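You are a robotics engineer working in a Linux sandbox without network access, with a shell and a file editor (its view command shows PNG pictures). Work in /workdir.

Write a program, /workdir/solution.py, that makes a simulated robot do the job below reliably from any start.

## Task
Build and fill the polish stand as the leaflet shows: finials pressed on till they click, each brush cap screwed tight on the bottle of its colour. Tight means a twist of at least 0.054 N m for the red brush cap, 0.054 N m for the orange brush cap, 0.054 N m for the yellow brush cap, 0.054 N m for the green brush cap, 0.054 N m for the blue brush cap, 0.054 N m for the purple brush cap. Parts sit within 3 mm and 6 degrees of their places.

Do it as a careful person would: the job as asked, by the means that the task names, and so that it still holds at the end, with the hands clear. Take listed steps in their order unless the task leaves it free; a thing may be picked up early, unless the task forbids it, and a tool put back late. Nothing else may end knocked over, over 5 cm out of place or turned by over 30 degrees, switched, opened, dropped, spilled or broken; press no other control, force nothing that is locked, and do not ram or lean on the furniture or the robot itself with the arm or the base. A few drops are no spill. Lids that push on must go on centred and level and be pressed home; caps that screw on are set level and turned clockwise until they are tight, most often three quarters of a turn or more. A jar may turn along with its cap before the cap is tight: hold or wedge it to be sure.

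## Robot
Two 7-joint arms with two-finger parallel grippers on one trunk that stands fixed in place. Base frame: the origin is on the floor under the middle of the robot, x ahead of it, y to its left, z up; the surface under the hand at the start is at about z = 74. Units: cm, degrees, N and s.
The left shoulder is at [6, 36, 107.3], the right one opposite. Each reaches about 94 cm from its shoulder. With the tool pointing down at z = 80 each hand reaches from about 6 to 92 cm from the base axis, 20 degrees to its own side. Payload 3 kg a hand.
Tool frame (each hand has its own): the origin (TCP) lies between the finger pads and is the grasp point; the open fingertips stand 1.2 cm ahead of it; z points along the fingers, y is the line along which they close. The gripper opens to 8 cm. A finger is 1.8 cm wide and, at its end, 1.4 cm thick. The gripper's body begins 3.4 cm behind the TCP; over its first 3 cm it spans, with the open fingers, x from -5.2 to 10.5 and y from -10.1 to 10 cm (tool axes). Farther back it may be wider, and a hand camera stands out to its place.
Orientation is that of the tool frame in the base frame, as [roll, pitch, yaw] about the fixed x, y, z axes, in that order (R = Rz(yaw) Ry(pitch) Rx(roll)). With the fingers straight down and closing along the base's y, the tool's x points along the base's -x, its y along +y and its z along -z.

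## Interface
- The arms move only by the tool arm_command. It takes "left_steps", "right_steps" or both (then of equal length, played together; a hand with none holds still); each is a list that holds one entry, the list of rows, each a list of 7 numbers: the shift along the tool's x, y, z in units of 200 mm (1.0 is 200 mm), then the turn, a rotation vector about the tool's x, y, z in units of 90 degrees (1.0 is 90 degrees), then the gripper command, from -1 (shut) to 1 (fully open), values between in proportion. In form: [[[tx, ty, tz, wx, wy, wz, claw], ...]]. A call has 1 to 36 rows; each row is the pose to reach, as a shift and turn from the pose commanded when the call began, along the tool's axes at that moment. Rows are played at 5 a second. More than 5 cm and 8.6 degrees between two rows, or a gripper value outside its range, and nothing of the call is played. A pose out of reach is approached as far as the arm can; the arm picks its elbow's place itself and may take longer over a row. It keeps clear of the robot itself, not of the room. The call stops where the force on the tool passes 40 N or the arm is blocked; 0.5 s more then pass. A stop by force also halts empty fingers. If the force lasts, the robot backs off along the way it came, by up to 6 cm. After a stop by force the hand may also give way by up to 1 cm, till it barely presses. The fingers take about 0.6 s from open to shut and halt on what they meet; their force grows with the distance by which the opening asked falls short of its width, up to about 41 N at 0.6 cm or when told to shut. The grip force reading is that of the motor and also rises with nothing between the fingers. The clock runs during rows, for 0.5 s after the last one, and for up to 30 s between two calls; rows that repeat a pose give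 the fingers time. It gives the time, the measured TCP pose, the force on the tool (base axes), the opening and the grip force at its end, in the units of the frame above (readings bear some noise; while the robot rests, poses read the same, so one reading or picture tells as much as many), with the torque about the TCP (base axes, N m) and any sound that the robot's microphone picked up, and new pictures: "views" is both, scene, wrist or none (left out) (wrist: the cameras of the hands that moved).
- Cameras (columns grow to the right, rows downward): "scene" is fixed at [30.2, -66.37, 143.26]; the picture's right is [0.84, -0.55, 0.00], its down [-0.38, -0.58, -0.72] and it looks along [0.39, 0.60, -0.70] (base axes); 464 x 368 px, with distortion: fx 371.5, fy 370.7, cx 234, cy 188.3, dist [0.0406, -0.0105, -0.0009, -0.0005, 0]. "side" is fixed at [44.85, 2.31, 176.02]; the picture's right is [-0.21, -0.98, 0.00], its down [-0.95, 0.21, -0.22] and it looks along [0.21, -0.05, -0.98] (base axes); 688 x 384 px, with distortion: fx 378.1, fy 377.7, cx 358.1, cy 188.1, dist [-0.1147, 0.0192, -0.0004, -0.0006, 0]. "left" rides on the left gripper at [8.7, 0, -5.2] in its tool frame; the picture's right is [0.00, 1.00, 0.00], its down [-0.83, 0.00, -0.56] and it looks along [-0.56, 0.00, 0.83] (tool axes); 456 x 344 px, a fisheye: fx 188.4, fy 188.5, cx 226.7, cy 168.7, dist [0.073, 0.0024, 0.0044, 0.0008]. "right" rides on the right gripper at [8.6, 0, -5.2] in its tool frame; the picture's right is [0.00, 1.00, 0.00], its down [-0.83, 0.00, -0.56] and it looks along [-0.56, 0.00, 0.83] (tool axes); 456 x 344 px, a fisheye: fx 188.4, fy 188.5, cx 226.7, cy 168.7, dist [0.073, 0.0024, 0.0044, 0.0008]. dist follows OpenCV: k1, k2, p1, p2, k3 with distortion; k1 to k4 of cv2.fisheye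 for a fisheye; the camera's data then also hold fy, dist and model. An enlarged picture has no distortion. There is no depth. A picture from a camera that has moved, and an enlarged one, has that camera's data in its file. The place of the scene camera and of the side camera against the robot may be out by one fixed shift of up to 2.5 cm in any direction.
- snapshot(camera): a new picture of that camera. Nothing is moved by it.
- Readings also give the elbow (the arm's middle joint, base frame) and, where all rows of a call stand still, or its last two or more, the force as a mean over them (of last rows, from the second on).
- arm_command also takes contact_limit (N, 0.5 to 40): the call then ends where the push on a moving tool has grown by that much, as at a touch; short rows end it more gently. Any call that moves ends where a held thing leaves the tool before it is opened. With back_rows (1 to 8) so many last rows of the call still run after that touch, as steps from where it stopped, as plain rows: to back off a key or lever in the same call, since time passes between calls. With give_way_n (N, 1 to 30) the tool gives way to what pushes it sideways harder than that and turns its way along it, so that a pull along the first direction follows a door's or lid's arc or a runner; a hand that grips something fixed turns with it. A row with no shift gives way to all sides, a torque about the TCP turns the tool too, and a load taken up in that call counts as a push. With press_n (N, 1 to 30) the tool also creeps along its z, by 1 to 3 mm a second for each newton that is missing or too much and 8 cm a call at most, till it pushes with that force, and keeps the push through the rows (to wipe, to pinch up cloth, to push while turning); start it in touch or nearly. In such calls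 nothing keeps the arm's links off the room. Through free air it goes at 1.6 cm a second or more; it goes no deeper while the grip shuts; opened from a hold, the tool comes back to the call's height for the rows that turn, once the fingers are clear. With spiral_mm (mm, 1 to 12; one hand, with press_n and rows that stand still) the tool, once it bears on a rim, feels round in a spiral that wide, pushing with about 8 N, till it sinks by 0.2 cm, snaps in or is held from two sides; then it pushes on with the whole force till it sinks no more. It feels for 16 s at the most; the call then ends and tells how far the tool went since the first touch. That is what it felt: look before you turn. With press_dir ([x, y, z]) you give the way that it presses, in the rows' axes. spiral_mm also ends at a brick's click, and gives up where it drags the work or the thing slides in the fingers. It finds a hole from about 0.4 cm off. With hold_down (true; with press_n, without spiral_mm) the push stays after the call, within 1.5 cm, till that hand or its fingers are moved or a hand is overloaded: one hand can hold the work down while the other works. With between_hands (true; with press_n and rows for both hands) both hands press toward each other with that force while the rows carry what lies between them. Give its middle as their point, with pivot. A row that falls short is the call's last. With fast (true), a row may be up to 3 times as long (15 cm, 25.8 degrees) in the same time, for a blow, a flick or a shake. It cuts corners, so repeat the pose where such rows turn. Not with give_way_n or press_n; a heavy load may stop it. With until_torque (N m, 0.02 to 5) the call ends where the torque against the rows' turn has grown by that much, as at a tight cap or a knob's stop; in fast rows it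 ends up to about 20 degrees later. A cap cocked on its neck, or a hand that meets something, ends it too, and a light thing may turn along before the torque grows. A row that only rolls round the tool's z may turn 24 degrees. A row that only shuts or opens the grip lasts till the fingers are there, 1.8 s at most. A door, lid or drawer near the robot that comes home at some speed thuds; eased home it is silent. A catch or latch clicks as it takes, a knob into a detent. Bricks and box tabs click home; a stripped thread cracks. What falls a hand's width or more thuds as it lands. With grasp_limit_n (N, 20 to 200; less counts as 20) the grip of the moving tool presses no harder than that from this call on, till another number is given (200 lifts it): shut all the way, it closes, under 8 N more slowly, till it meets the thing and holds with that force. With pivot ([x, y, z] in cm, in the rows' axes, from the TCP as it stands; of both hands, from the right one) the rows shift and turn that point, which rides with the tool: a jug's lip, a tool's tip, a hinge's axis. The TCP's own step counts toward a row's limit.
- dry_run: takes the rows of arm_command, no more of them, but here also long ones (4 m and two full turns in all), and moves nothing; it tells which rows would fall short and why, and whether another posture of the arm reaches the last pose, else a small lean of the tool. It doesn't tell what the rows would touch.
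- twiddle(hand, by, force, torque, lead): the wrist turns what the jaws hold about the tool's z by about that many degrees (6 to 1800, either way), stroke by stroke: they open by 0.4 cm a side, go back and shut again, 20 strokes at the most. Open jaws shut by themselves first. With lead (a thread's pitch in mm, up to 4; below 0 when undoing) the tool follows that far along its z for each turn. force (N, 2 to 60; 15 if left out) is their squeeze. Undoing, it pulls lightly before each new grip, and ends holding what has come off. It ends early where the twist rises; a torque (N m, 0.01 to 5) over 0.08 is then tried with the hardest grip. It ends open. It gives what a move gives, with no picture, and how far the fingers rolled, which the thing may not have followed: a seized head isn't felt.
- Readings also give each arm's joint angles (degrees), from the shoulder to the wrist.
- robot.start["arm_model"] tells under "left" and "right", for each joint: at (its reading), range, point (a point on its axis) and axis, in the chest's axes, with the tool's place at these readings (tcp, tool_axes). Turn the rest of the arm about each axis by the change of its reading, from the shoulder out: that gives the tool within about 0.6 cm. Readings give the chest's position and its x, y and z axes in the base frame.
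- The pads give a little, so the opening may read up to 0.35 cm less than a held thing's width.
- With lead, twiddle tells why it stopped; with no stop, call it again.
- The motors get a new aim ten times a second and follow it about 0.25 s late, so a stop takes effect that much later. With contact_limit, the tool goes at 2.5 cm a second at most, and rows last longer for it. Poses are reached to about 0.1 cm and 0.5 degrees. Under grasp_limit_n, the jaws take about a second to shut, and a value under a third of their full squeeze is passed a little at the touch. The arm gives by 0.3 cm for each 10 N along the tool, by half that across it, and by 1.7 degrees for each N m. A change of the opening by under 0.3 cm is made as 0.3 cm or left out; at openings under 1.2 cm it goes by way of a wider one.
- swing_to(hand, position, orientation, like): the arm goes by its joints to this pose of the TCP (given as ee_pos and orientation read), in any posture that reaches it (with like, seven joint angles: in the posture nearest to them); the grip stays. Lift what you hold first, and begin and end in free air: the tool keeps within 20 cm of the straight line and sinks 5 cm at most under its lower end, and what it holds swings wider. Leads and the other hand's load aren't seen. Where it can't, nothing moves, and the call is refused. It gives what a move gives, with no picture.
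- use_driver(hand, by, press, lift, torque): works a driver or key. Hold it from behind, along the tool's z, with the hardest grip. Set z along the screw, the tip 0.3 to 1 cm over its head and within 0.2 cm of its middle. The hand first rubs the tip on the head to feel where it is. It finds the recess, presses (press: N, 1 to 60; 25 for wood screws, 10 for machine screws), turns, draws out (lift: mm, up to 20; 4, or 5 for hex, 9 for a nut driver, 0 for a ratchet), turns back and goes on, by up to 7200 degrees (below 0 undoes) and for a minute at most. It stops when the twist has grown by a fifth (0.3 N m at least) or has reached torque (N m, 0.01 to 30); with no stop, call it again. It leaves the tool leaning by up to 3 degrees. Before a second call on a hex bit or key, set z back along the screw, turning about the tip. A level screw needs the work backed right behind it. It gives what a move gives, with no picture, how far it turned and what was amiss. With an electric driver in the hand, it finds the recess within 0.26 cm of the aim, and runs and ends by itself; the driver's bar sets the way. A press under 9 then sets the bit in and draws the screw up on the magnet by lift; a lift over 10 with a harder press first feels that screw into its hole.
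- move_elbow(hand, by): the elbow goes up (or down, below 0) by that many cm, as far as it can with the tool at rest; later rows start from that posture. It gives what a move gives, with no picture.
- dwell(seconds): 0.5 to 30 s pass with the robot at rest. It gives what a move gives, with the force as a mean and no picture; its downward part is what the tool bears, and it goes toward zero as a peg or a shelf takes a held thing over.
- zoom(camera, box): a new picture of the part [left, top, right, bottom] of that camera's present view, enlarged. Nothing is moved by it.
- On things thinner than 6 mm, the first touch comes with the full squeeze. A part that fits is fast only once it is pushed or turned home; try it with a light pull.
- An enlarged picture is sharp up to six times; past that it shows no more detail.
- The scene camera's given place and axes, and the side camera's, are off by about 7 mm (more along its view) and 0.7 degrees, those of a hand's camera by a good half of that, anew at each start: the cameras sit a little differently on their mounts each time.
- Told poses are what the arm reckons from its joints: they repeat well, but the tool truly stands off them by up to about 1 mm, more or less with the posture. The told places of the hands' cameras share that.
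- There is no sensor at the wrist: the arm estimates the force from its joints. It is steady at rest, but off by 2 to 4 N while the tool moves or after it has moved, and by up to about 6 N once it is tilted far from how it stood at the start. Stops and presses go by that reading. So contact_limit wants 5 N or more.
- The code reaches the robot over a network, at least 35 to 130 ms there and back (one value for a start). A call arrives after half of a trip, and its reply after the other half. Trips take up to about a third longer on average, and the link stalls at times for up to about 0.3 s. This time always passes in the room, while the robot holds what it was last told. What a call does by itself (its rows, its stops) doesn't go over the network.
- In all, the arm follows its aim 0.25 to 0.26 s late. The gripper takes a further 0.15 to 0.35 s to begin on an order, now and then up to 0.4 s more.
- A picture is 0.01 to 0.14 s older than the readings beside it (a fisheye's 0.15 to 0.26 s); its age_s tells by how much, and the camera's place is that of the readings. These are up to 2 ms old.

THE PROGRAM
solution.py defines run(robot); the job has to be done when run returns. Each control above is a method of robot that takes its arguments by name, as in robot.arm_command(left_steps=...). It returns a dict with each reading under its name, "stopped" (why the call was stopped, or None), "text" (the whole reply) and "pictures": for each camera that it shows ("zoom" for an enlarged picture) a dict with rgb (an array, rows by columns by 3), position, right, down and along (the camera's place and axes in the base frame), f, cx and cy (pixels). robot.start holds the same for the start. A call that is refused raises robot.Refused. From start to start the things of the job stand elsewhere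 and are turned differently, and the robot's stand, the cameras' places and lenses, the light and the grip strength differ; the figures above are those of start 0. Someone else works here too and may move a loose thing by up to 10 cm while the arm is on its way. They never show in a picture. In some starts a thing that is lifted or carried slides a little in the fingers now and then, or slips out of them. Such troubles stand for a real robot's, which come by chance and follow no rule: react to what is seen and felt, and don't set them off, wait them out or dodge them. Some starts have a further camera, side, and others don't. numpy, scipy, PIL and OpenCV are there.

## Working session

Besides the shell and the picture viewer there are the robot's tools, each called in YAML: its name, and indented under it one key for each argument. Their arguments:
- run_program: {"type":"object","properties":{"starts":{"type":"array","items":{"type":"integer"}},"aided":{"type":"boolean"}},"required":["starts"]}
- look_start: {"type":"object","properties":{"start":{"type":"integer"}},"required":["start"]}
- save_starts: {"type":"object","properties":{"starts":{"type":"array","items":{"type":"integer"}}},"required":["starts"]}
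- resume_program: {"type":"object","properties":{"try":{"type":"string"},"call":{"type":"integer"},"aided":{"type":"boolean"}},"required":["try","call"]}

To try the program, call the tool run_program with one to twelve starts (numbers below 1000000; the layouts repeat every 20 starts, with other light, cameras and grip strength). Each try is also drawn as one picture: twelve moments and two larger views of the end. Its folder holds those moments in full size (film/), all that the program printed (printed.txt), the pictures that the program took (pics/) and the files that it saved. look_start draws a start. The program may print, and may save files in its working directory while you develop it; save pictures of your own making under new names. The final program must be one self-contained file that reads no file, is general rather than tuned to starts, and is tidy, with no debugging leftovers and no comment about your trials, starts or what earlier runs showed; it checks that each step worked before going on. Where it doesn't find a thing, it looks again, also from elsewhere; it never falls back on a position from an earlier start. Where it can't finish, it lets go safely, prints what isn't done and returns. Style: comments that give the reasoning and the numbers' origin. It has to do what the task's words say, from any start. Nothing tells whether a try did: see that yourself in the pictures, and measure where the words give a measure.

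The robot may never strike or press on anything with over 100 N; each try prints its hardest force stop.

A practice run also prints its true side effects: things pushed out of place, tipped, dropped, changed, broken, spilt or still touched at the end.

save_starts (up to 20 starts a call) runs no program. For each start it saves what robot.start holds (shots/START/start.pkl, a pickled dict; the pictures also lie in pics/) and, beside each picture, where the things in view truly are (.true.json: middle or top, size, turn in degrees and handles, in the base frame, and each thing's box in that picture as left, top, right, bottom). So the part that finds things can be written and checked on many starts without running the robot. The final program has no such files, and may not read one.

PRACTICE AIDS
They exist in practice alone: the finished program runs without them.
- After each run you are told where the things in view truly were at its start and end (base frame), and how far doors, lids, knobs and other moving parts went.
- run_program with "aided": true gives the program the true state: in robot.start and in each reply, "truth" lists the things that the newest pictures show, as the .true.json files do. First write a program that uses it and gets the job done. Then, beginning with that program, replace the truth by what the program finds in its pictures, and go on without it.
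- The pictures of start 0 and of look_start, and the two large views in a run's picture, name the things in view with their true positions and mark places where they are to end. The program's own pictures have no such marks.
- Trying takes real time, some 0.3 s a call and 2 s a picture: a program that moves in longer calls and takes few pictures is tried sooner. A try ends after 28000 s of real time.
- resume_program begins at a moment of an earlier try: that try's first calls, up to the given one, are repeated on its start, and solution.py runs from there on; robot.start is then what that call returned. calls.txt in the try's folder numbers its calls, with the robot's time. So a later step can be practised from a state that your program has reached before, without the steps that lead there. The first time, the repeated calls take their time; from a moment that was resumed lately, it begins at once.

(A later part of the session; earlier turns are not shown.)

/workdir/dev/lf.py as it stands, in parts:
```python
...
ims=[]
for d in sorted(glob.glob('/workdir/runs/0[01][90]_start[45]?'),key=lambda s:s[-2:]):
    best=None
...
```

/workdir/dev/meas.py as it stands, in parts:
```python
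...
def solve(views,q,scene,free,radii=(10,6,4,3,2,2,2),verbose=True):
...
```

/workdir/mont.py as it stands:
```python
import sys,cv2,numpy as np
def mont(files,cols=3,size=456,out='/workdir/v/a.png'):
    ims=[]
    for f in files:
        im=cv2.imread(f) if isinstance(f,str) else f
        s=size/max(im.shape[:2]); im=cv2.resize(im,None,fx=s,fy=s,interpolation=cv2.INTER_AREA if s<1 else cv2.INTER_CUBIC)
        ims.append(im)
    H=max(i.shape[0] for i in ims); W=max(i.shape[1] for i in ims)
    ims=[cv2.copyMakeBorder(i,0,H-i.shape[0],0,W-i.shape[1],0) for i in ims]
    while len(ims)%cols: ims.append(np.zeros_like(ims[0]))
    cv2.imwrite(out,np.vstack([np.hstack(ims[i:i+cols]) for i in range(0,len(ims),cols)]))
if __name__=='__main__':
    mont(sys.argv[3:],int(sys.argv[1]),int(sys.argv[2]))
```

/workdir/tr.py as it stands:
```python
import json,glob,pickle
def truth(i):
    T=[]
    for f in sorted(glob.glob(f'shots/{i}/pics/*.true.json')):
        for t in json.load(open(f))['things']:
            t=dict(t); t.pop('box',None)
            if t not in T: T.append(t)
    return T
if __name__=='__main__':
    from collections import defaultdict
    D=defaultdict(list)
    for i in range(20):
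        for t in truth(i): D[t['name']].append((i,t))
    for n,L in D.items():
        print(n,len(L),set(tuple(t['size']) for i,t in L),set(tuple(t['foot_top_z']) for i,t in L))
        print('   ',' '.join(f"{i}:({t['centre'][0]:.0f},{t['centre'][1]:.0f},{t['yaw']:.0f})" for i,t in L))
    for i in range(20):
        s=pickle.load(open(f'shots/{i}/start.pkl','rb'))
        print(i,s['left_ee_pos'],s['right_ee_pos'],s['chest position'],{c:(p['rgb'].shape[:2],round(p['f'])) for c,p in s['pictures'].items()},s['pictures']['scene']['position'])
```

View /workdir/v/a.png

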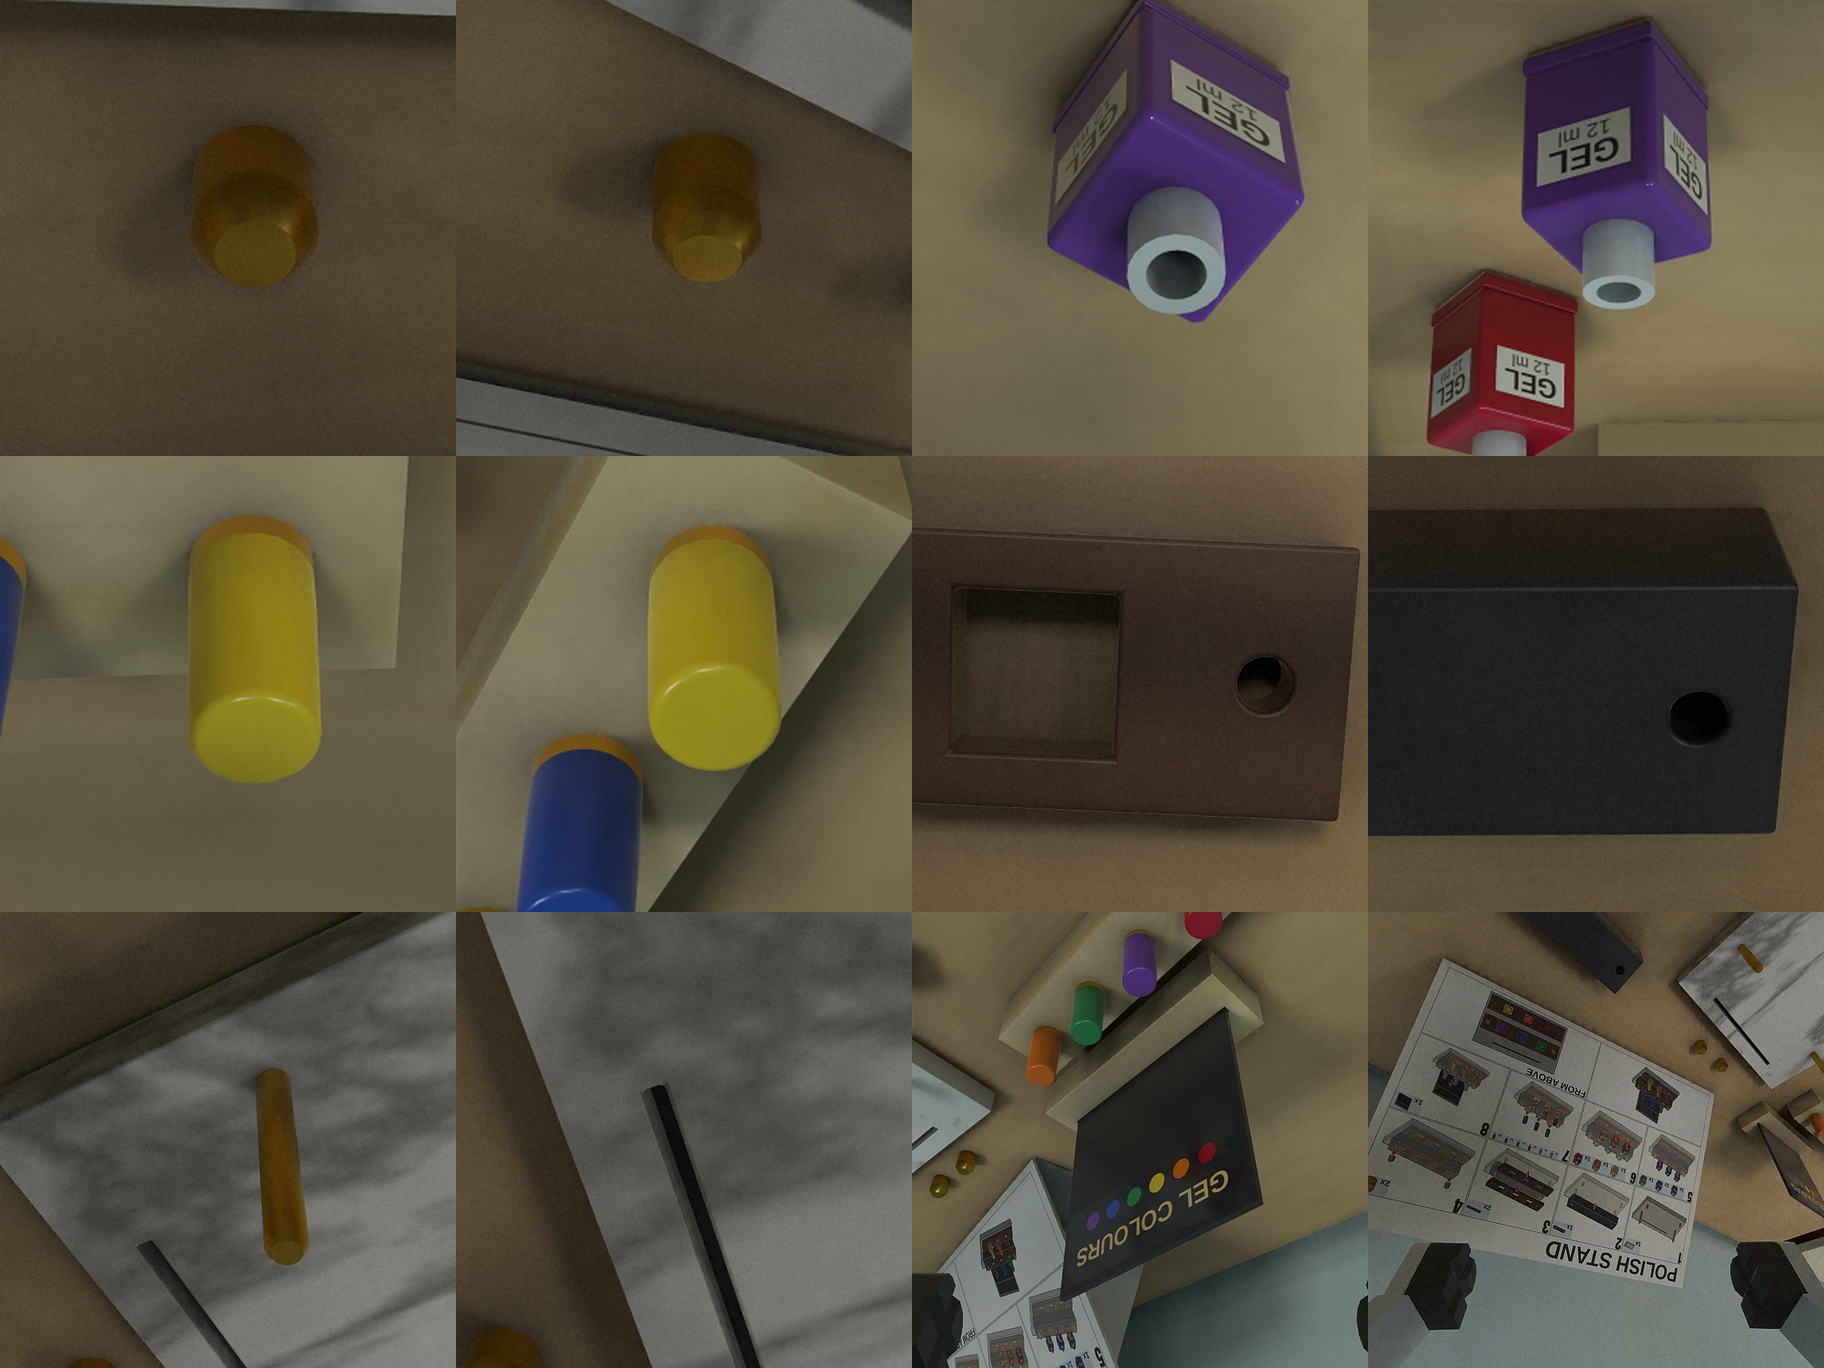

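View /workdir/v/b.png

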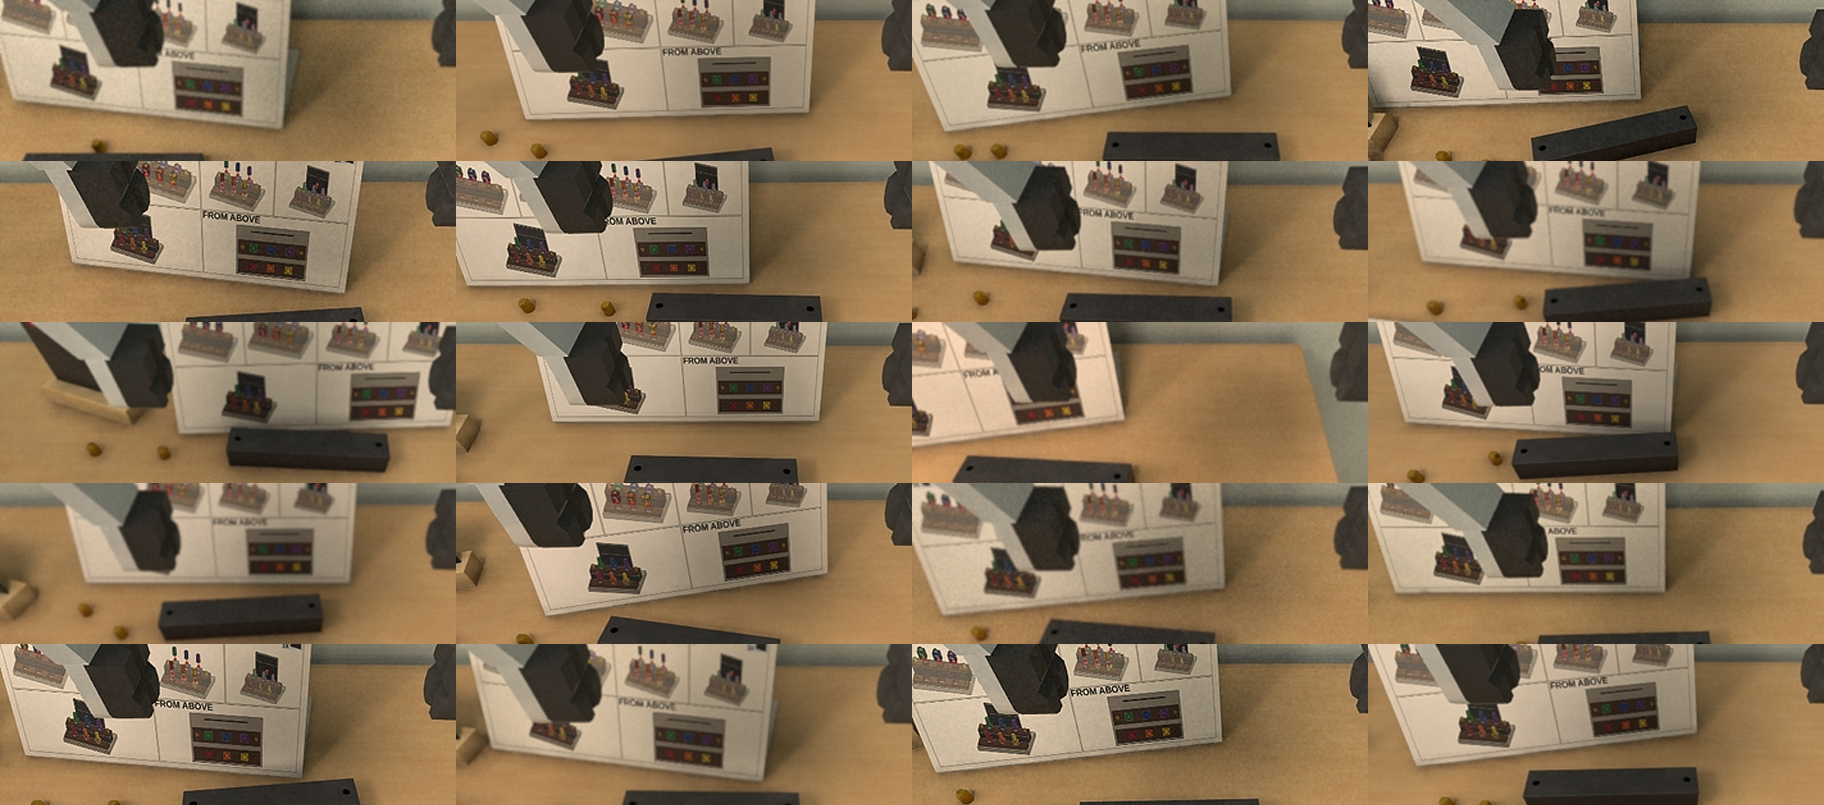

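```bash
mkdir -p /workdir/src; cd /workdir/src; cat > a_geometry.py <<'E'
import itertools
import math

import cv2
import numpy as np
from scipy.spatial.transform import Rotation

# ----------------------------------------------------------------------------------------------
# Poses are 4 x 4 matrices; lengths are in cm and angles in degrees throughout.
# ----------------------------------------------------------------------------------------------

TABLE = 74.0  # height of the table top, from the task sheet
X, Y, Z = np.eye(3)


def pose(position=(0, 0, 0), rotation=np.eye(3)):
    T = np.eye(4)
    T[:3, :3], T[:3, 3] = rotation, position
    return T


def shift(x=0.0, y=0.0, z=0.0):
    return pose((x, y, z))


def turn(vector):
    """A turn given as a rotation vector."""
    return pose(rotation=Rotation.from_rotvec(vector, degrees=True).as_matrix())


def turn_of(T):
    """The rotation vector of a pose."""
    return Rotation.from_matrix(T[:3, :3]).as_rotvec(degrees=True)


def inv(T):
    return pose(-T[:3, :3].T @ T[:3, 3], T[:3, :3].T)


def apply(T, points):
    return points @ T[:3, :3].T + T[:3, 3]


def screw(step):
    """A small shift (three numbers) and turn (three more) as a pose."""
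    return pose(step[:3]) @ turn(step[3:])


def unit(v):
    return v / (np.linalg.norm(v, axis=-1, keepdims=True) + 1e-12)


def norm(v):
    return float(np.linalg.norm(v))


def wrap(angle):
    return (angle + 180) % 360 - 180


def spread(low, high, step):
    """Evenly spaced values from low to high, about one step apart."""
    return np.linspace(low, high, max(2, round((high - low) / step) + 1))


def grid(*axes):
    return np.stack(np.meshgrid(*axes, indexing="ij"), -1).reshape(-1, len(axes))

E
cat > b_shapes.py <<'E'

# ----------------------------------------------------------------------------------------------
# Shapes. One model per kind of thing serves for finding it, measuring it and keeping clear of it.
# ----------------------------------------------------------------------------------------------

# A solid is the room between five pairs of planes, which makes a box or an eight-sided prism.
FACES = np.array([X, Y, Z, unit(X + Y), unit(X - Y)])


class Shape:
    """Geometry in the thing's own frame: z up from its underside, x along its length.

    turns lists the turns about z that leave it looking the same; step is the spacing of the
    points that stand for its surface.
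    """

    def __init__(self, turns=(0,), step=1.0):
        self.turns, self.step = turns, step
        self.centres, self.halves = np.zeros((0, 3)), np.zeros((0, 5))
        self.edges = np.zeros((0, 16))  # point, tangent, two normals, rounding, two weights, solid
        self.limbs = np.zeros((0, 8))  # axis x, y, radius, z, normal r, normal z, side, solid
        self.skin = np.zeros((0, 7))  # point, normal, solid
        self.painted = []  # the solids that have the thing's own colour

    def solid(self, centre, half, is_round=False):
        corner = half[0] if is_round else (half[0] + half[1]) / math.sqrt(2)
        self.centres = np.vstack([self.centres, centre])
        self.halves = np.vstack([self.halves, [*half, corner, corner]])
        return self

    def _rows(self, *columns):
        count = max(len(c) for c in columns if np.ndim(c) == 2)
        columns += (len(self.centres) - 1,)
        return np.hstack([np.broadcast_to(c, (count, np.size(c) if np.ndim(c) < 2 else c.shape[1]))
                          for c in columns])

    def edge(self, points, tangent, first, second, rounding=0.0, weights=(1, 0.3)):
        """An edge between faces with these normals. Seen as an outline it is sharp; seen as a
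        crease between two lit faces it is soft, hence a weight for either case."""
        core = points - rounding * (first + second)
        self.edges = np.vstack([self.edges, self._rows(core, tangent, first, second, rounding, weights)])

    def line(self, start, end, first, second, rounding=0.0, weights=(1, 0.3)):
        start, end = np.array(start, float), np.array(end, float)
        length = norm(end - start)
        inset = min(0.3, length / 4) / length  # corners are rounded, so stay off them
        along = spread(inset, 1 - inset, 0.6 * self.step / length)[:, None]
        self.edge(start + along * (end - start), unit(end - start), first, second, rounding, weights)

    def frame(self, x, y, z, hx, hy, face=Z, outward=1, rounding=0.0, weights=(1, 0.3)):
        """The rim of a rectangle: of a block, or with outward = -1 of a hole."""
        for side, along, reach, half in ((X, Y, hx, hy), (Y, X, hy, hx)):
            for sign in (-1, 1):
                middle = np.array([x, y, z]) + sign * reach * side
                self.line(middle - half * along, middle + half * along, face, outward * sign * side,
                          rounding, weights)

    def ring(self, x, y, z, radius, face=Z, outward=1, rounding=0.0, weights=(1, 0.3)):
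        """The rim of a circle; without a face it is a painted band."""
        angle = np.radians(np.arange(0, 360, 15))
        out = np.c_[np.cos(angle), np.sin(angle), 0 * angle]
        self.edge([x, y, z] + radius * out, np.cross(Z, out), out if face is None else face,
                  outward * out, rounding, weights)

    def box(self, hx, hy, bottom, top, rounding=0.1, painted=True, foot=0.3):
        half, centre = np.array([hx, hy, (top - bottom) / 2]), np.array([0, 0, (top + bottom) / 2])
        self.solid(centre, half)
        self.painted += [len(self.centres) - 1] * painted
        self.frame(0, 0, top, hx, hy, Z, 1, rounding)
        self.frame(0, 0, bottom, hx, hy, -Z, 1, rounding, (foot, 0.3))  # shadow blurs the foot
        for sx, sy in itertools.product((-1, 1), repeat=2):
            self.line((sx * hx, sy * hy, bottom), (sx * hx, sy * hy, top), sx * X, sy * Y, rounding)
        for axis, sign in itertools.product(range(3), (-1, 1)):
            inner = np.maximum(half - 0.25, half / 2)
            spans = [[sign * half[k]] if k == axis else spread(-inner[k], inner[k], self.step)
                     for k in range(3)]
            self.skin = np.vstack([self.skin, self._rows(centre + grid(*spans), sign * FACES[axis])])
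        return self

    def lathe(self, x, y, profile, rounding=0.0, painted=True, foot=0.3):
        """A round body with this profile of (radius, height), from the bottom up."""
        (low_r, bottom), (top_r, top) = profile[0], profile[-1]
        widest = max(r for r, _ in profile)
        self.solid((x, y, (top + bottom) / 2), (widest, widest, (top - bottom) / 2), True)
        self.painted += [len(self.centres) - 1] * painted
        angle = np.radians(np.arange(0, 360, 30))
        out = np.c_[np.cos(angle), np.sin(angle), 0 * angle]
        for (r0, z0), (r1, z1) in zip(profile, profile[1:]):
            nr, nz = unit(np.array([z1 - z0, r0 - r1]))
            for f in spread(0.12, 0.88, 0.3 / (z1 - z0)):
                r, z = r0 + f * (r1 - r0), z0 + f * (z1 - z0)
                self.limbs = np.vstack([self.limbs, self._rows(x, y, r, z, nr, nz, np.array([[-1], [1]]))])
                self.skin = np.vstack([self.skin, self._rows([x, y, z] + r * out, nr * out + nz * Z)])
        self.skin = np.vstack([self.skin, self._rows([x, y, top] + 0.6 * top_r * out, Z)])
        self.ring(x, y, top, top_r, Z, 1, rounding)
        self.ring(x, y, bottom, low_r, -Z, 1, 0.0, (foot, 0.3))
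        return self

    def bare(self, where):
        """Leaves out the surface points of holes and labels, where the colour is not to be seen."""
        self.skin = self.skin[~where(*self.skin[:, :3].T)]

    def outline(self, eye):
        """The edges that face an eye: points, tangents, outward normals (zero for creases),
        weights and the solid of each."""
        core, tangent, first, second = np.split(self.edges[:, :12], 4, axis=1)
        rounding, as_outline, as_crease, solid = self.edges[:, 12:].T
        sight = unit(eye - core)
        lit_first, lit_second = (first * sight).sum(1) > 0.02, (second * sight).sum(1) > 0.02
        crease = (lit_first & lit_second)[:, None]
        middle, across = unit(first + second), unit(np.cross(tangent, sight))
        across *= np.sign((across * middle).sum(1))[:, None]
        points = core + rounding[:, None] * np.where(crease, middle, across)
        weight = np.where(crease[:, 0], as_crease, as_outline) * (lit_first | lit_second)

        # The outline of a round body runs where its normal is square to the line of sight.
        x, y, radius, z, nr, nz, side, limb_solid = self.limbs.T
        cosine = (radius - nz * (eye[2] - z) / nr) / (np.hypot(eye[0] - x, eye[1] - y) + 1e-9)
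        angle = np.arctan2(eye[1] - y, eye[0] - x) + side * np.arccos(np.clip(cosine, -1, 1))
        out = np.c_[np.cos(angle), np.sin(angle), 0 * angle]
        nr, nz = nr[:, None], nz[:, None]
        result = (np.vstack([points, np.c_[x, y, z] + radius[:, None] * out]),
                  np.vstack([tangent, nr * Z - nz * out]),
                  np.vstack([across * ~crease, nr * out + nz * Z]),
                  np.r_[weight, abs(cosine) < 0.95], np.r_[solid, limb_solid].astype(int))
        return [column[result[3] > 0] for column in result]

    def distances(self, points):
        """How far each point lies outside the shape (a little short beside corners)."""
        offsets = abs((points @ FACES.T)[:, None] - self.centres @ FACES.T)
        return (offsets - self.halves).max(2).min(1)

    def corners(self):
        signs = grid((-1, 1), (-1, 1), (-1, 1))
        return self.centres[:, None] + signs * self.halves[:, None, :3]

    def hides(self, eye, points, own_solid=None, grow=0.06):
        """Which points it covers from the eye. The last 0.4 cm of each line of sight are left out,
        so that a thing does not hide what merely stands on it."""
        sight = points - eye
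        sight = (sight - 0.4 * unit(sight)) @ FACES.T + 1e-9
        start = (self.centres - eye) @ FACES.T
        one, other = ((start + s * (self.halves + grow)) / sight[:, None] for s in (-1, 1))
        enter, leave = np.minimum(one, other).max(2), np.maximum(one, other).min(2)
        hit = (enter < leave) & (enter < 1) & (leave > 0)
        if own_solid is not None:
            hit[np.arange(len(points)), own_solid] = False
        return hit.any(1)

E
cat > c_parts.py <<'E'

# The parts' sizes were measured in enlarged pictures from the hand cameras. In the slab's frame x
# points to the right and y to the back, as one stands before the finished stand.
D = dict(slab_x=11.8, slab_y=8.0, slab_r=0.1, post_r=0.4, tip_r=0.28, tip_l=0.3, post_z=8.0, pin_z=3.9, slot_x=7.05, slot_w=0.245, slot_y=6.2,
         bar_x=11.2, bar_y=2.3, bar_r=0.1, hole=0.46, hole_r=0.05, well=1.37, well_r=0.05, bar_z=1.4, riser_z=3.4,
         fin_r=0.8, fin_z1=1.25, fin_r2=0.5, fin_z=1.9,
         bot=1.3, bot_r=0.2, bot_z=3.6, neck=0.63, bore=0.38, neck_z=4.7, lab_x=0.95, lab_0=1.4, lab_1=2.6, foot=1.32, foot_z=0.43,
         cap_r=0.9, cap_z=3.6, cap_rr=0.15, band=0.35, rack_x=12.7, rack_y=2.22, rack_z=3.4, rack_r=0.1,
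         hold_x=8.0, hold_y=2.5, hold_z=2.85, sign_x=7.0, sign_z=16.5, sign_t=0.2)
SLAB_HEIGHT, RISER_HEIGHT, BAR_HEIGHT = 2.2, 3.4, 1.4
POST_X, POST_Y, PIN_Y, SLOT_Y = 9.8, 1.2, -5.0, 6.2
POST_TOP, PIN_TOP = 8.0, 3.9
WELL_PITCH, WELL_HALF = 6.0, 1.37
RACK_HEIGHT, RACK_PITCH = 3.4, 4.2
ROUND = tuple(range(0, 360, 15))


def slab_shape():
    shape = Shape((0,), 1.5).box(D['slab_x'], D['slab_y'], 0, SLAB_HEIGHT, D['slab_r'])
    shape.frame(0, D['slot_y'], SLAB_HEIGHT, D['slot_x'], D['slot_w'], Z, -1, 0.0, (1, 0))
    for x, (y, top) in itertools.product((-POST_X, POST_X), ((POST_Y, D['post_z']), (PIN_Y, D['pin_z']))):
        shape.lathe(x, y, [(D['post_r'], SLAB_HEIGHT), (D['post_r'], top - D['tip_l']), (D['tip_r'], top)], painted=False)
    return shape


def beam_shape(height, wells):
    shape = Shape((0, 180), 1.0).box(D['bar_x'], D['bar_y'], 0, height, D['bar_r'])
    for x in (-POST_X, POST_X):
        shape.ring(x, 0, height, D['hole'], Z, -1, D['hole_r'], (0.5, 0.3))
    for well in wells:
        shape.frame(well, 0, height, D['well'], D['well'], Z, -1, D['well_r'])
        shape.bare(lambda x, y, z: (abs(x - well) < WELL_HALF + 0.2) & (abs(y) < WELL_HALF + 0.2))
    return shape


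def finial_shape():
    return Shape(ROUND, 0.4).lathe(0, 0, [(D['fin_r'], 0), (D['fin_r'], D['fin_z1']), (D['fin_r2'], D['fin_z'])])


def bottle_shape():
    shape = Shape((0, 90, 180, 270), 0.5).box(D['bot'], D['bot'], 0, D['bot_z'], D['bot_r'], foot=0)
    shape.frame(0, 0, 0, D['foot'], D['foot'], -Z, 1, 0.05, (0.3, 0.3))
    for out in (X, Y, -X, -Y):
        left, right = (D['bot'] * out + s * D['lab_x'] * np.cross(Z, out) for s in (-1, 1))
        label = [left + D['lab_0'] * Z, right + D['lab_0'] * Z, right + D['lab_1'] * Z, left + D['lab_1'] * Z]
        for k in range(4):
            shape.line(label[k - 1], label[k], out, out, 0.0, (0, 1))
    shape.bare(lambda x, y, z: (abs(z - 2.0) < 0.8) | (np.hypot(x, y) < 0.8))
    shape.lathe(0, 0, [(D['neck'], D['bot_z']), (D['neck'], D['neck_z'])], painted=False)
    shape.ring(0, 0, D['neck_z'], D['bore'], Z, -1, 0.0, (1, 0.7))
    return shape


def cap_shape():
    shape = Shape(ROUND, 0.5).lathe(0, 0, [(D['cap_r'], 0), (D['cap_r'], D['cap_z'])], D['cap_rr'])
    shape.ring(0, 0, D['band'], D['cap_r'], None, weights=(0, 0.7))
    return shape


def leaflet_shape():
    return Shape((0,), 2.0).box(21.0, 0.05, 0, 29.7, 0.0, foot=1)


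def make_shapes():
    return dict(slab=slab_shape(), riser=beam_shape(D['riser_z'], ()), bar=beam_shape(D['bar_z'], (-WELL_PITCH, 0, WELL_PITCH)),
                finial=finial_shape(), bottle=bottle_shape(), cap=cap_shape(),
                rack=Shape((0, 180), 1.0).box(D['rack_x'], D['rack_y'], 0, D['rack_z'], D['rack_r']),
                holder=Shape((0, 180), 1.0).box(D['hold_x'], D['hold_y'], 0, D['hold_z'], D['rack_r']),
                sign=Shape((0,), 1.0).box(D['sign_x'], D['sign_t'], 0, D['sign_z'], 0.03, foot=1), leaflet=leaflet_shape())


SHAPES = make_shapes()


def hand_shape(gap):
    """The hand in the tool frame: sizes from the task sheet, the fingers' taper from pictures."""
    shape = Shape()
    blocks = [(-2.4, 2.4, -10.1, 10.1, -6.0, -3.4), (-2.9, 2.9, -10.1, 10.1, -11.0, -6.0),  # body
              (-5.2, -2.0, -1.4, 1.4, -8.3, -4.6),  # cable block
              (7.3, 10.8, -1.3, 1.3, -8.4, -5.0), (2.0, 8.0, -1.3, 1.3, -10.3, -7.0)]  # camera, stalk
    for side in (-1, 1):
        for half, inner, outer, back, front in ((0.9, 0, 1.45, -0.75, 1.2), (1.1, 0.2, 2.0, -1.6, -0.75),
                                                (1.15, 0.3, 2.6, -3.4, -1.6)):
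            blocks.append((-half, half, *sorted(side * (gap / 2 + y) for y in (inner, outer)), back, front))
    for block in np.reshape(blocks, (-1, 3, 2)):
        shape.solid(block.mean(1), (block[:, 1] - block[:, 0]) / 2)
    return shape.solid((0, 0, -19.0), (5.0, 5.0, 8.0), True)  # wrist


class Thing:
    """Something on the table. Its pose T is None while its place is not known."""

    def __init__(self, kind, colour, name=None, T=None):
        self.kind, self.colour, self.name, self.T = kind, colour, name or kind, T
        self.shape = SHAPES[kind]

E
cat > d_vision.py <<'E'

# ----------------------------------------------------------------------------------------------
# Pictures and measuring.
# ----------------------------------------------------------------------------------------------

def camera_pose(picture):
    axes = np.c_[picture["right"], picture["down"], picture["along"]]
    return pose(picture["position"], Rotation.from_matrix(axes).as_matrix())


class View:
    """An enlarged picture from a hand's camera, which is a plain pinhole picture.

    The true camera pose is sag @ told @ eye.error: the arm's own error in this posture, the pose
    that the robot tells, and the error of the camera's mount.
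    """

    def __init__(self, picture, eye, gap):
        self.eye, self.told, self.sag = eye, camera_pose(picture), np.eye(4)
        self.focal, self.centre = picture["f"], np.array([picture["cx"], picture["cy"]])
        self.image = cv2.GaussianBlur(picture["rgb"].astype(np.float32), (0, 0), 0.8)
        self.size = np.array(self.image.shape[1::-1])
        self.hand = hand_shape(gap)
        self.maps = {}

    @property
    def camera(self):
        return self.sag @ self.told @ self.eye.error

    @property
    def tool(self):
        return self.sag @ self.told @ inv(self.eye.mount)

    def project(self, points):
        local = apply(inv(self.camera), points)
        return local[..., :2] / np.maximum(local[..., 2:], 1e-3) * self.focal + self.centre

    def inside(self, pixels, border=5):
        return ((pixels > border) & (pixels < self.size - 1 - border)).all(-1)

    def unhidden(self, points, things, owner=None, solids=None):
        """Which points lie in the picture with neither a thing nor the fingers in front."""
        eye = self.camera[:3, 3]
        seen = self.inside(self.project(points))
        local = inv(self.tool)
        seen[seen] = ~self.hand.hides(apply(local, eye), apply(local, points[seen]), grow=0.15)
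        for thing in things:
            if seen.any():
                local = inv(thing.T)
                seen[seen] = ~thing.shape.hides(apply(local, eye), apply(local, points[seen]),
                                                solids[seen] if thing is owner else None)
        return seen

    def edges(self, thing, things):
        """The thing's edges that should show: points, tangents and weights."""
        points, tangents, _, weights, solids = thing.shape.outline(apply(inv(thing.T), self.camera[:3, 3]))
        points, tangents = apply(thing.T, points), tangents @ thing.T[:3, :3].T
        seen = self.unhidden(points, things, thing, solids)
        return points[seen], tangents[seen], weights[seen]

    def match(self, points, tangents, reach):
        """Looks across each edge, up to reach pixels, for the step in colour that it makes.
        Gives the direction of the search, how far off the step lies and how distinct it is."""
        pixels = self.project(points)
        along = unit(self.project(points + 0.01 * tangents) - pixels)
        across = np.c_[-along[:, 1], along[:, 0]]
        offsets = np.arange(-reach - 1.5, reach + 1.6, 0.5)
        profile = 0
        for k in (-3, -1.5, 0, 1.5, 3):  # the mean along the edge evens out the grain
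            at = (pixels[:, None] + across[:, None] * offsets[:, None] + k * along[:, None]).astype(np.float32)
            profile += cv2.remap(self.image, at, None, cv2.INTER_LINEAR, borderMode=cv2.BORDER_REPLICATE) / 5
        steps, offsets = np.linalg.norm(profile[:, 4:] - profile[:, :-4], axis=2), offsets[3:-3]
        before, here, after = steps[:, :-2], steps[:, 1:-1], steps[:, 2:]
        peaks = (here >= before) & (here > after) & (here > 4)  # smaller steps are grain
        merit = peaks * np.sqrt(here) * np.exp(-(offsets / reach) ** 2)
        best = np.arange(len(points)), merit.argmax(1)
        a, b, c = before[best], here[best], after[best]
        offset = offsets[best[1]] + 0.25 * (a - c) / np.minimum(a - 2 * b + c, -1e-6)
        found = merit[best] > 0
        return across, np.where(found, offset, 0), found * np.minimum(b / 15, 1)


class Freedom:
    """A way in which a fit may move things or cameras: along and about the axes of a frame, each
    with the spread that is expected beforehand (0 holds it still)."""

    def __init__(self, frame, spreads, things=(), views=(), eye=None):
        self.frame, self.spreads = frame, np.array(spreads, float)
        self.things, self.views, self.eye = things, views, eye
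        self.total = np.zeros(6)

    def slopes(self, view, thing, points, gradient):
        """How the edges' offsets in this picture change with the six moves, or None."""
        if thing in self.things:
            frame, sign = self.frame, 1
        elif view in self.views and thing is not view.eye.held:
            frame, sign = self.frame, -1
        elif view.eye is self.eye:
            frame, sign = view.camera, -1
        else:
            return None
        gradient = gradient @ frame[:3, :3]
        return sign * np.c_[gradient, np.radians(np.cross(apply(inv(frame), points), gradient))]

    def move(self, step):
        self.total += step
        motion = self.frame @ screw(step) @ inv(self.frame)
        for thing in self.things:
            thing.T = motion @ thing.T
        for view in self.views:
            view.sag = motion @ view.sag
        if self.eye:
            self.eye.error = self.eye.error @ screw(step)


def fit(views, subjects, things, freedoms, reaches=(0.4, 0.25, 0.15, 0.08, 0.05)):
    """Moves the freedoms till the subjects' edges lie on the steps in the pictures (Gauss-Newton
    with outliers damped). Each round searches within one of the reaches, in cm at the edge.
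    Gives for each subject the share of its edges that were found and how many should show."""
    spreads = np.concatenate([f.spreads for f in freedoms]) + 1e-6
    for reach in reaches:
        rows, offsets, weights, widths = [], [], [], []
        support = {thing: np.zeros(2) for thing in subjects}
        for view, thing in itertools.product(views, subjects):
            points, tangents, weight = view.edges(thing, things)
            if not len(points):
                continue
            camera = view.camera
            local = apply(inv(camera), points)
            scale = view.focal / local[:, 2:]
            width = float(np.clip(reach * np.median(scale), 2, 40))
            across, offset, distinct = view.match(points, tangents, width)
            gradient = np.c_[across, -(across * local[:, :2] / local[:, 2:]).sum(1)] * scale @ camera[:3, :3].T
            slopes = (f.slopes(view, thing, points, gradient) for f in freedoms)
            rows.append(np.hstack([np.zeros((len(points), 6)) if s is None else s for s in slopes]))
            offsets.append(offset)
            # An edge is good to half a pixel, and the models to about 0.02 cm.
            weights.append(weight * distinct / (0.5 ** 2 + (0.02 * scale[:, 0]) ** 2))
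            widths.append(np.full(len(points), 0.3 * width))
            support[thing] += (weight * (distinct > 0) * (abs(offset) < 0.6 * width)).sum(), weight.sum()
        if not rows:
            break
        J, offsets, weights, widths = np.vstack(rows), *map(np.concatenate, (offsets, weights, widths))
        so_far, step = np.concatenate([f.total for f in freedoms]), np.zeros(len(spreads))
        for _ in range(6):
            damped = weights / (1 + ((J @ step - offsets) / widths) ** 2)
            step = np.linalg.solve(J.T @ (J * damped[:, None]) + np.diag(spreads ** -2),
                                   J.T @ (damped * offsets) - so_far / spreads ** 2)
        for freedom, part in zip(freedoms, step.reshape(-1, 6)):
            freedom.move(part)
        motion = {view.eye: view.tool for view in views}
    return {thing: (found / max(count, 1e-6), count) for thing, (found, count) in support.items()}

E
cat > ../dev/off.py <<'E'
"offline helpers"
import sys,glob,pickle,json,os,time
sys.path.insert(0,'/workdir')
import tr
from mont import mont
for f in sorted(glob.glob('/workdir/src/[a-e]_*.py')): exec(compile(open(f).read(),f,'exec'))
os.chdir('/workdir')
DIRS=sorted(glob.glob('/workdir/runs/0[01][90]_start[45]?'),key=lambda s:s[-2:])
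class E0:
    def __init__(s): s.error=np.eye(4); s.held=None; s.mount=None; s.table=None
def load(f,eye):
    p=pickle.load(open(f,'rb'))
    if eye.mount is None: eye.mount=inv(p['tool'])@camera_pose(p)
    v=View(p,eye,8.0); v.name=f.split('/')[-1][:-4]; v.rgb=p['rgb']; return v
def flat(x,y,a,z=0): return shift(x,y,TABLE+z)@turn(a*Z)
def true_things(i):
    L=[]
    for t in tr.truth(i):
        n=t['name']; k=[k for k in('slab','riser','bar','finial','bottle','cap') if k in n][0]
        c=n.split()[0] if k in('bottle','cap') else {'slab':'white','riser':'black','bar':'brown','finial':'brass'}[k]
        L.append(Thing(k,c,n,flat(*t['centre'][:2],t['yaw'],3.4 if k=='cap' else 0)))
    return L
def overlay(v,subjects,things,z=1,reach=2):
    im=cv2.resize(np.clip(v.rgb[:,:,::-1]*(105/np.median(v.rgb)),0,255).astype(np.uint8),None,fx=z,fy=z)
    for t in subjects:
        P,tg,w=v.edges(t,things)
        if not len(P): continue
        _,off,d=v.match(P,tg,reach)
        for a,o,dd in zip(v.project(P),off,d): cv2.circle(im,tuple(np.round(((a+.5)*z-.5)*16).astype(int)),12,(0,255,0) if dd>0 and abs(o)<reach*.6 else (0,0,255),-1,cv2.LINE_AA,4)
    return im
def vec(T): return np.r_[T[:3,3],turn_of(T)]
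np.set_printoptions(precision=3,suppress=True,linewidth=170)
E
cat > ../dev/t1.py <<'E'
exec(open('/workdir/dev/off.py').read())
def calib(views,things,eye,sag=True):
    fr=[Freedom(np.eye(4),[.5,.5,.5,.5,.5,.5],eye=eye)]+[Freedom(pose(t.T[:3,3]),[.1,.1,0,0,0,1 if t.kind not in('cap','finial') else 0],[t]) for t in things]
    fit(views,things,things,fr,(1.0,.7,.5,.3,.2))
    for f in fr[1:]: f.spreads*=5
    if sag: fr+=[Freedom(v.tool,[.03,.03,.03,.03,.03,.03],views=[v]) for v in views]
    return fit(views,things,things,fr,(.2,.1,.08,.05,.05))
out={}
for i,d in enumerate(DIRS):
    for h in 'RL':
        things=true_things(i); eye=E0(); vs=[load(f,eye) for f in sorted(glob.glob(f'{d}/{h}_*.pkl'))]
        t0=time.time(); s=calib(vs,things,eye)
        sg=np.array([vec(inv(v.told@inv(eye.mount))@v.tool) for v in vs])
        print(i,h,vec(eye.error),'sag',sg.std(0),'sup %.2f'%np.median([a for a,b in s.values() if b>5]),'%.1fs'%(time.time()-t0))
        out[i,h]=(eye.error,[t.T for t in things],[v.sag for v in vs])
        if i==3: out['im'+h]=[overlay(v,things,things) for v in vs[:4]]
mont(out.pop('imR')+out.pop('imL'),4)
pickle.dump(out,open('dev/cal.pkl','wb'))
E
cd ..; python3 dev/t1.py
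```

```text
Traceback (most recent call last):
  File "/workdir/dev/t1.py", line 11, in <module>
    things=true_things(i); eye=E0(); vs=[load(f,eye) for f in sorted(glob.glob(f'{d}/{h}_*.pkl'))]
  File "<string>", line 19, in true_things
IndexError: list index out of range
```

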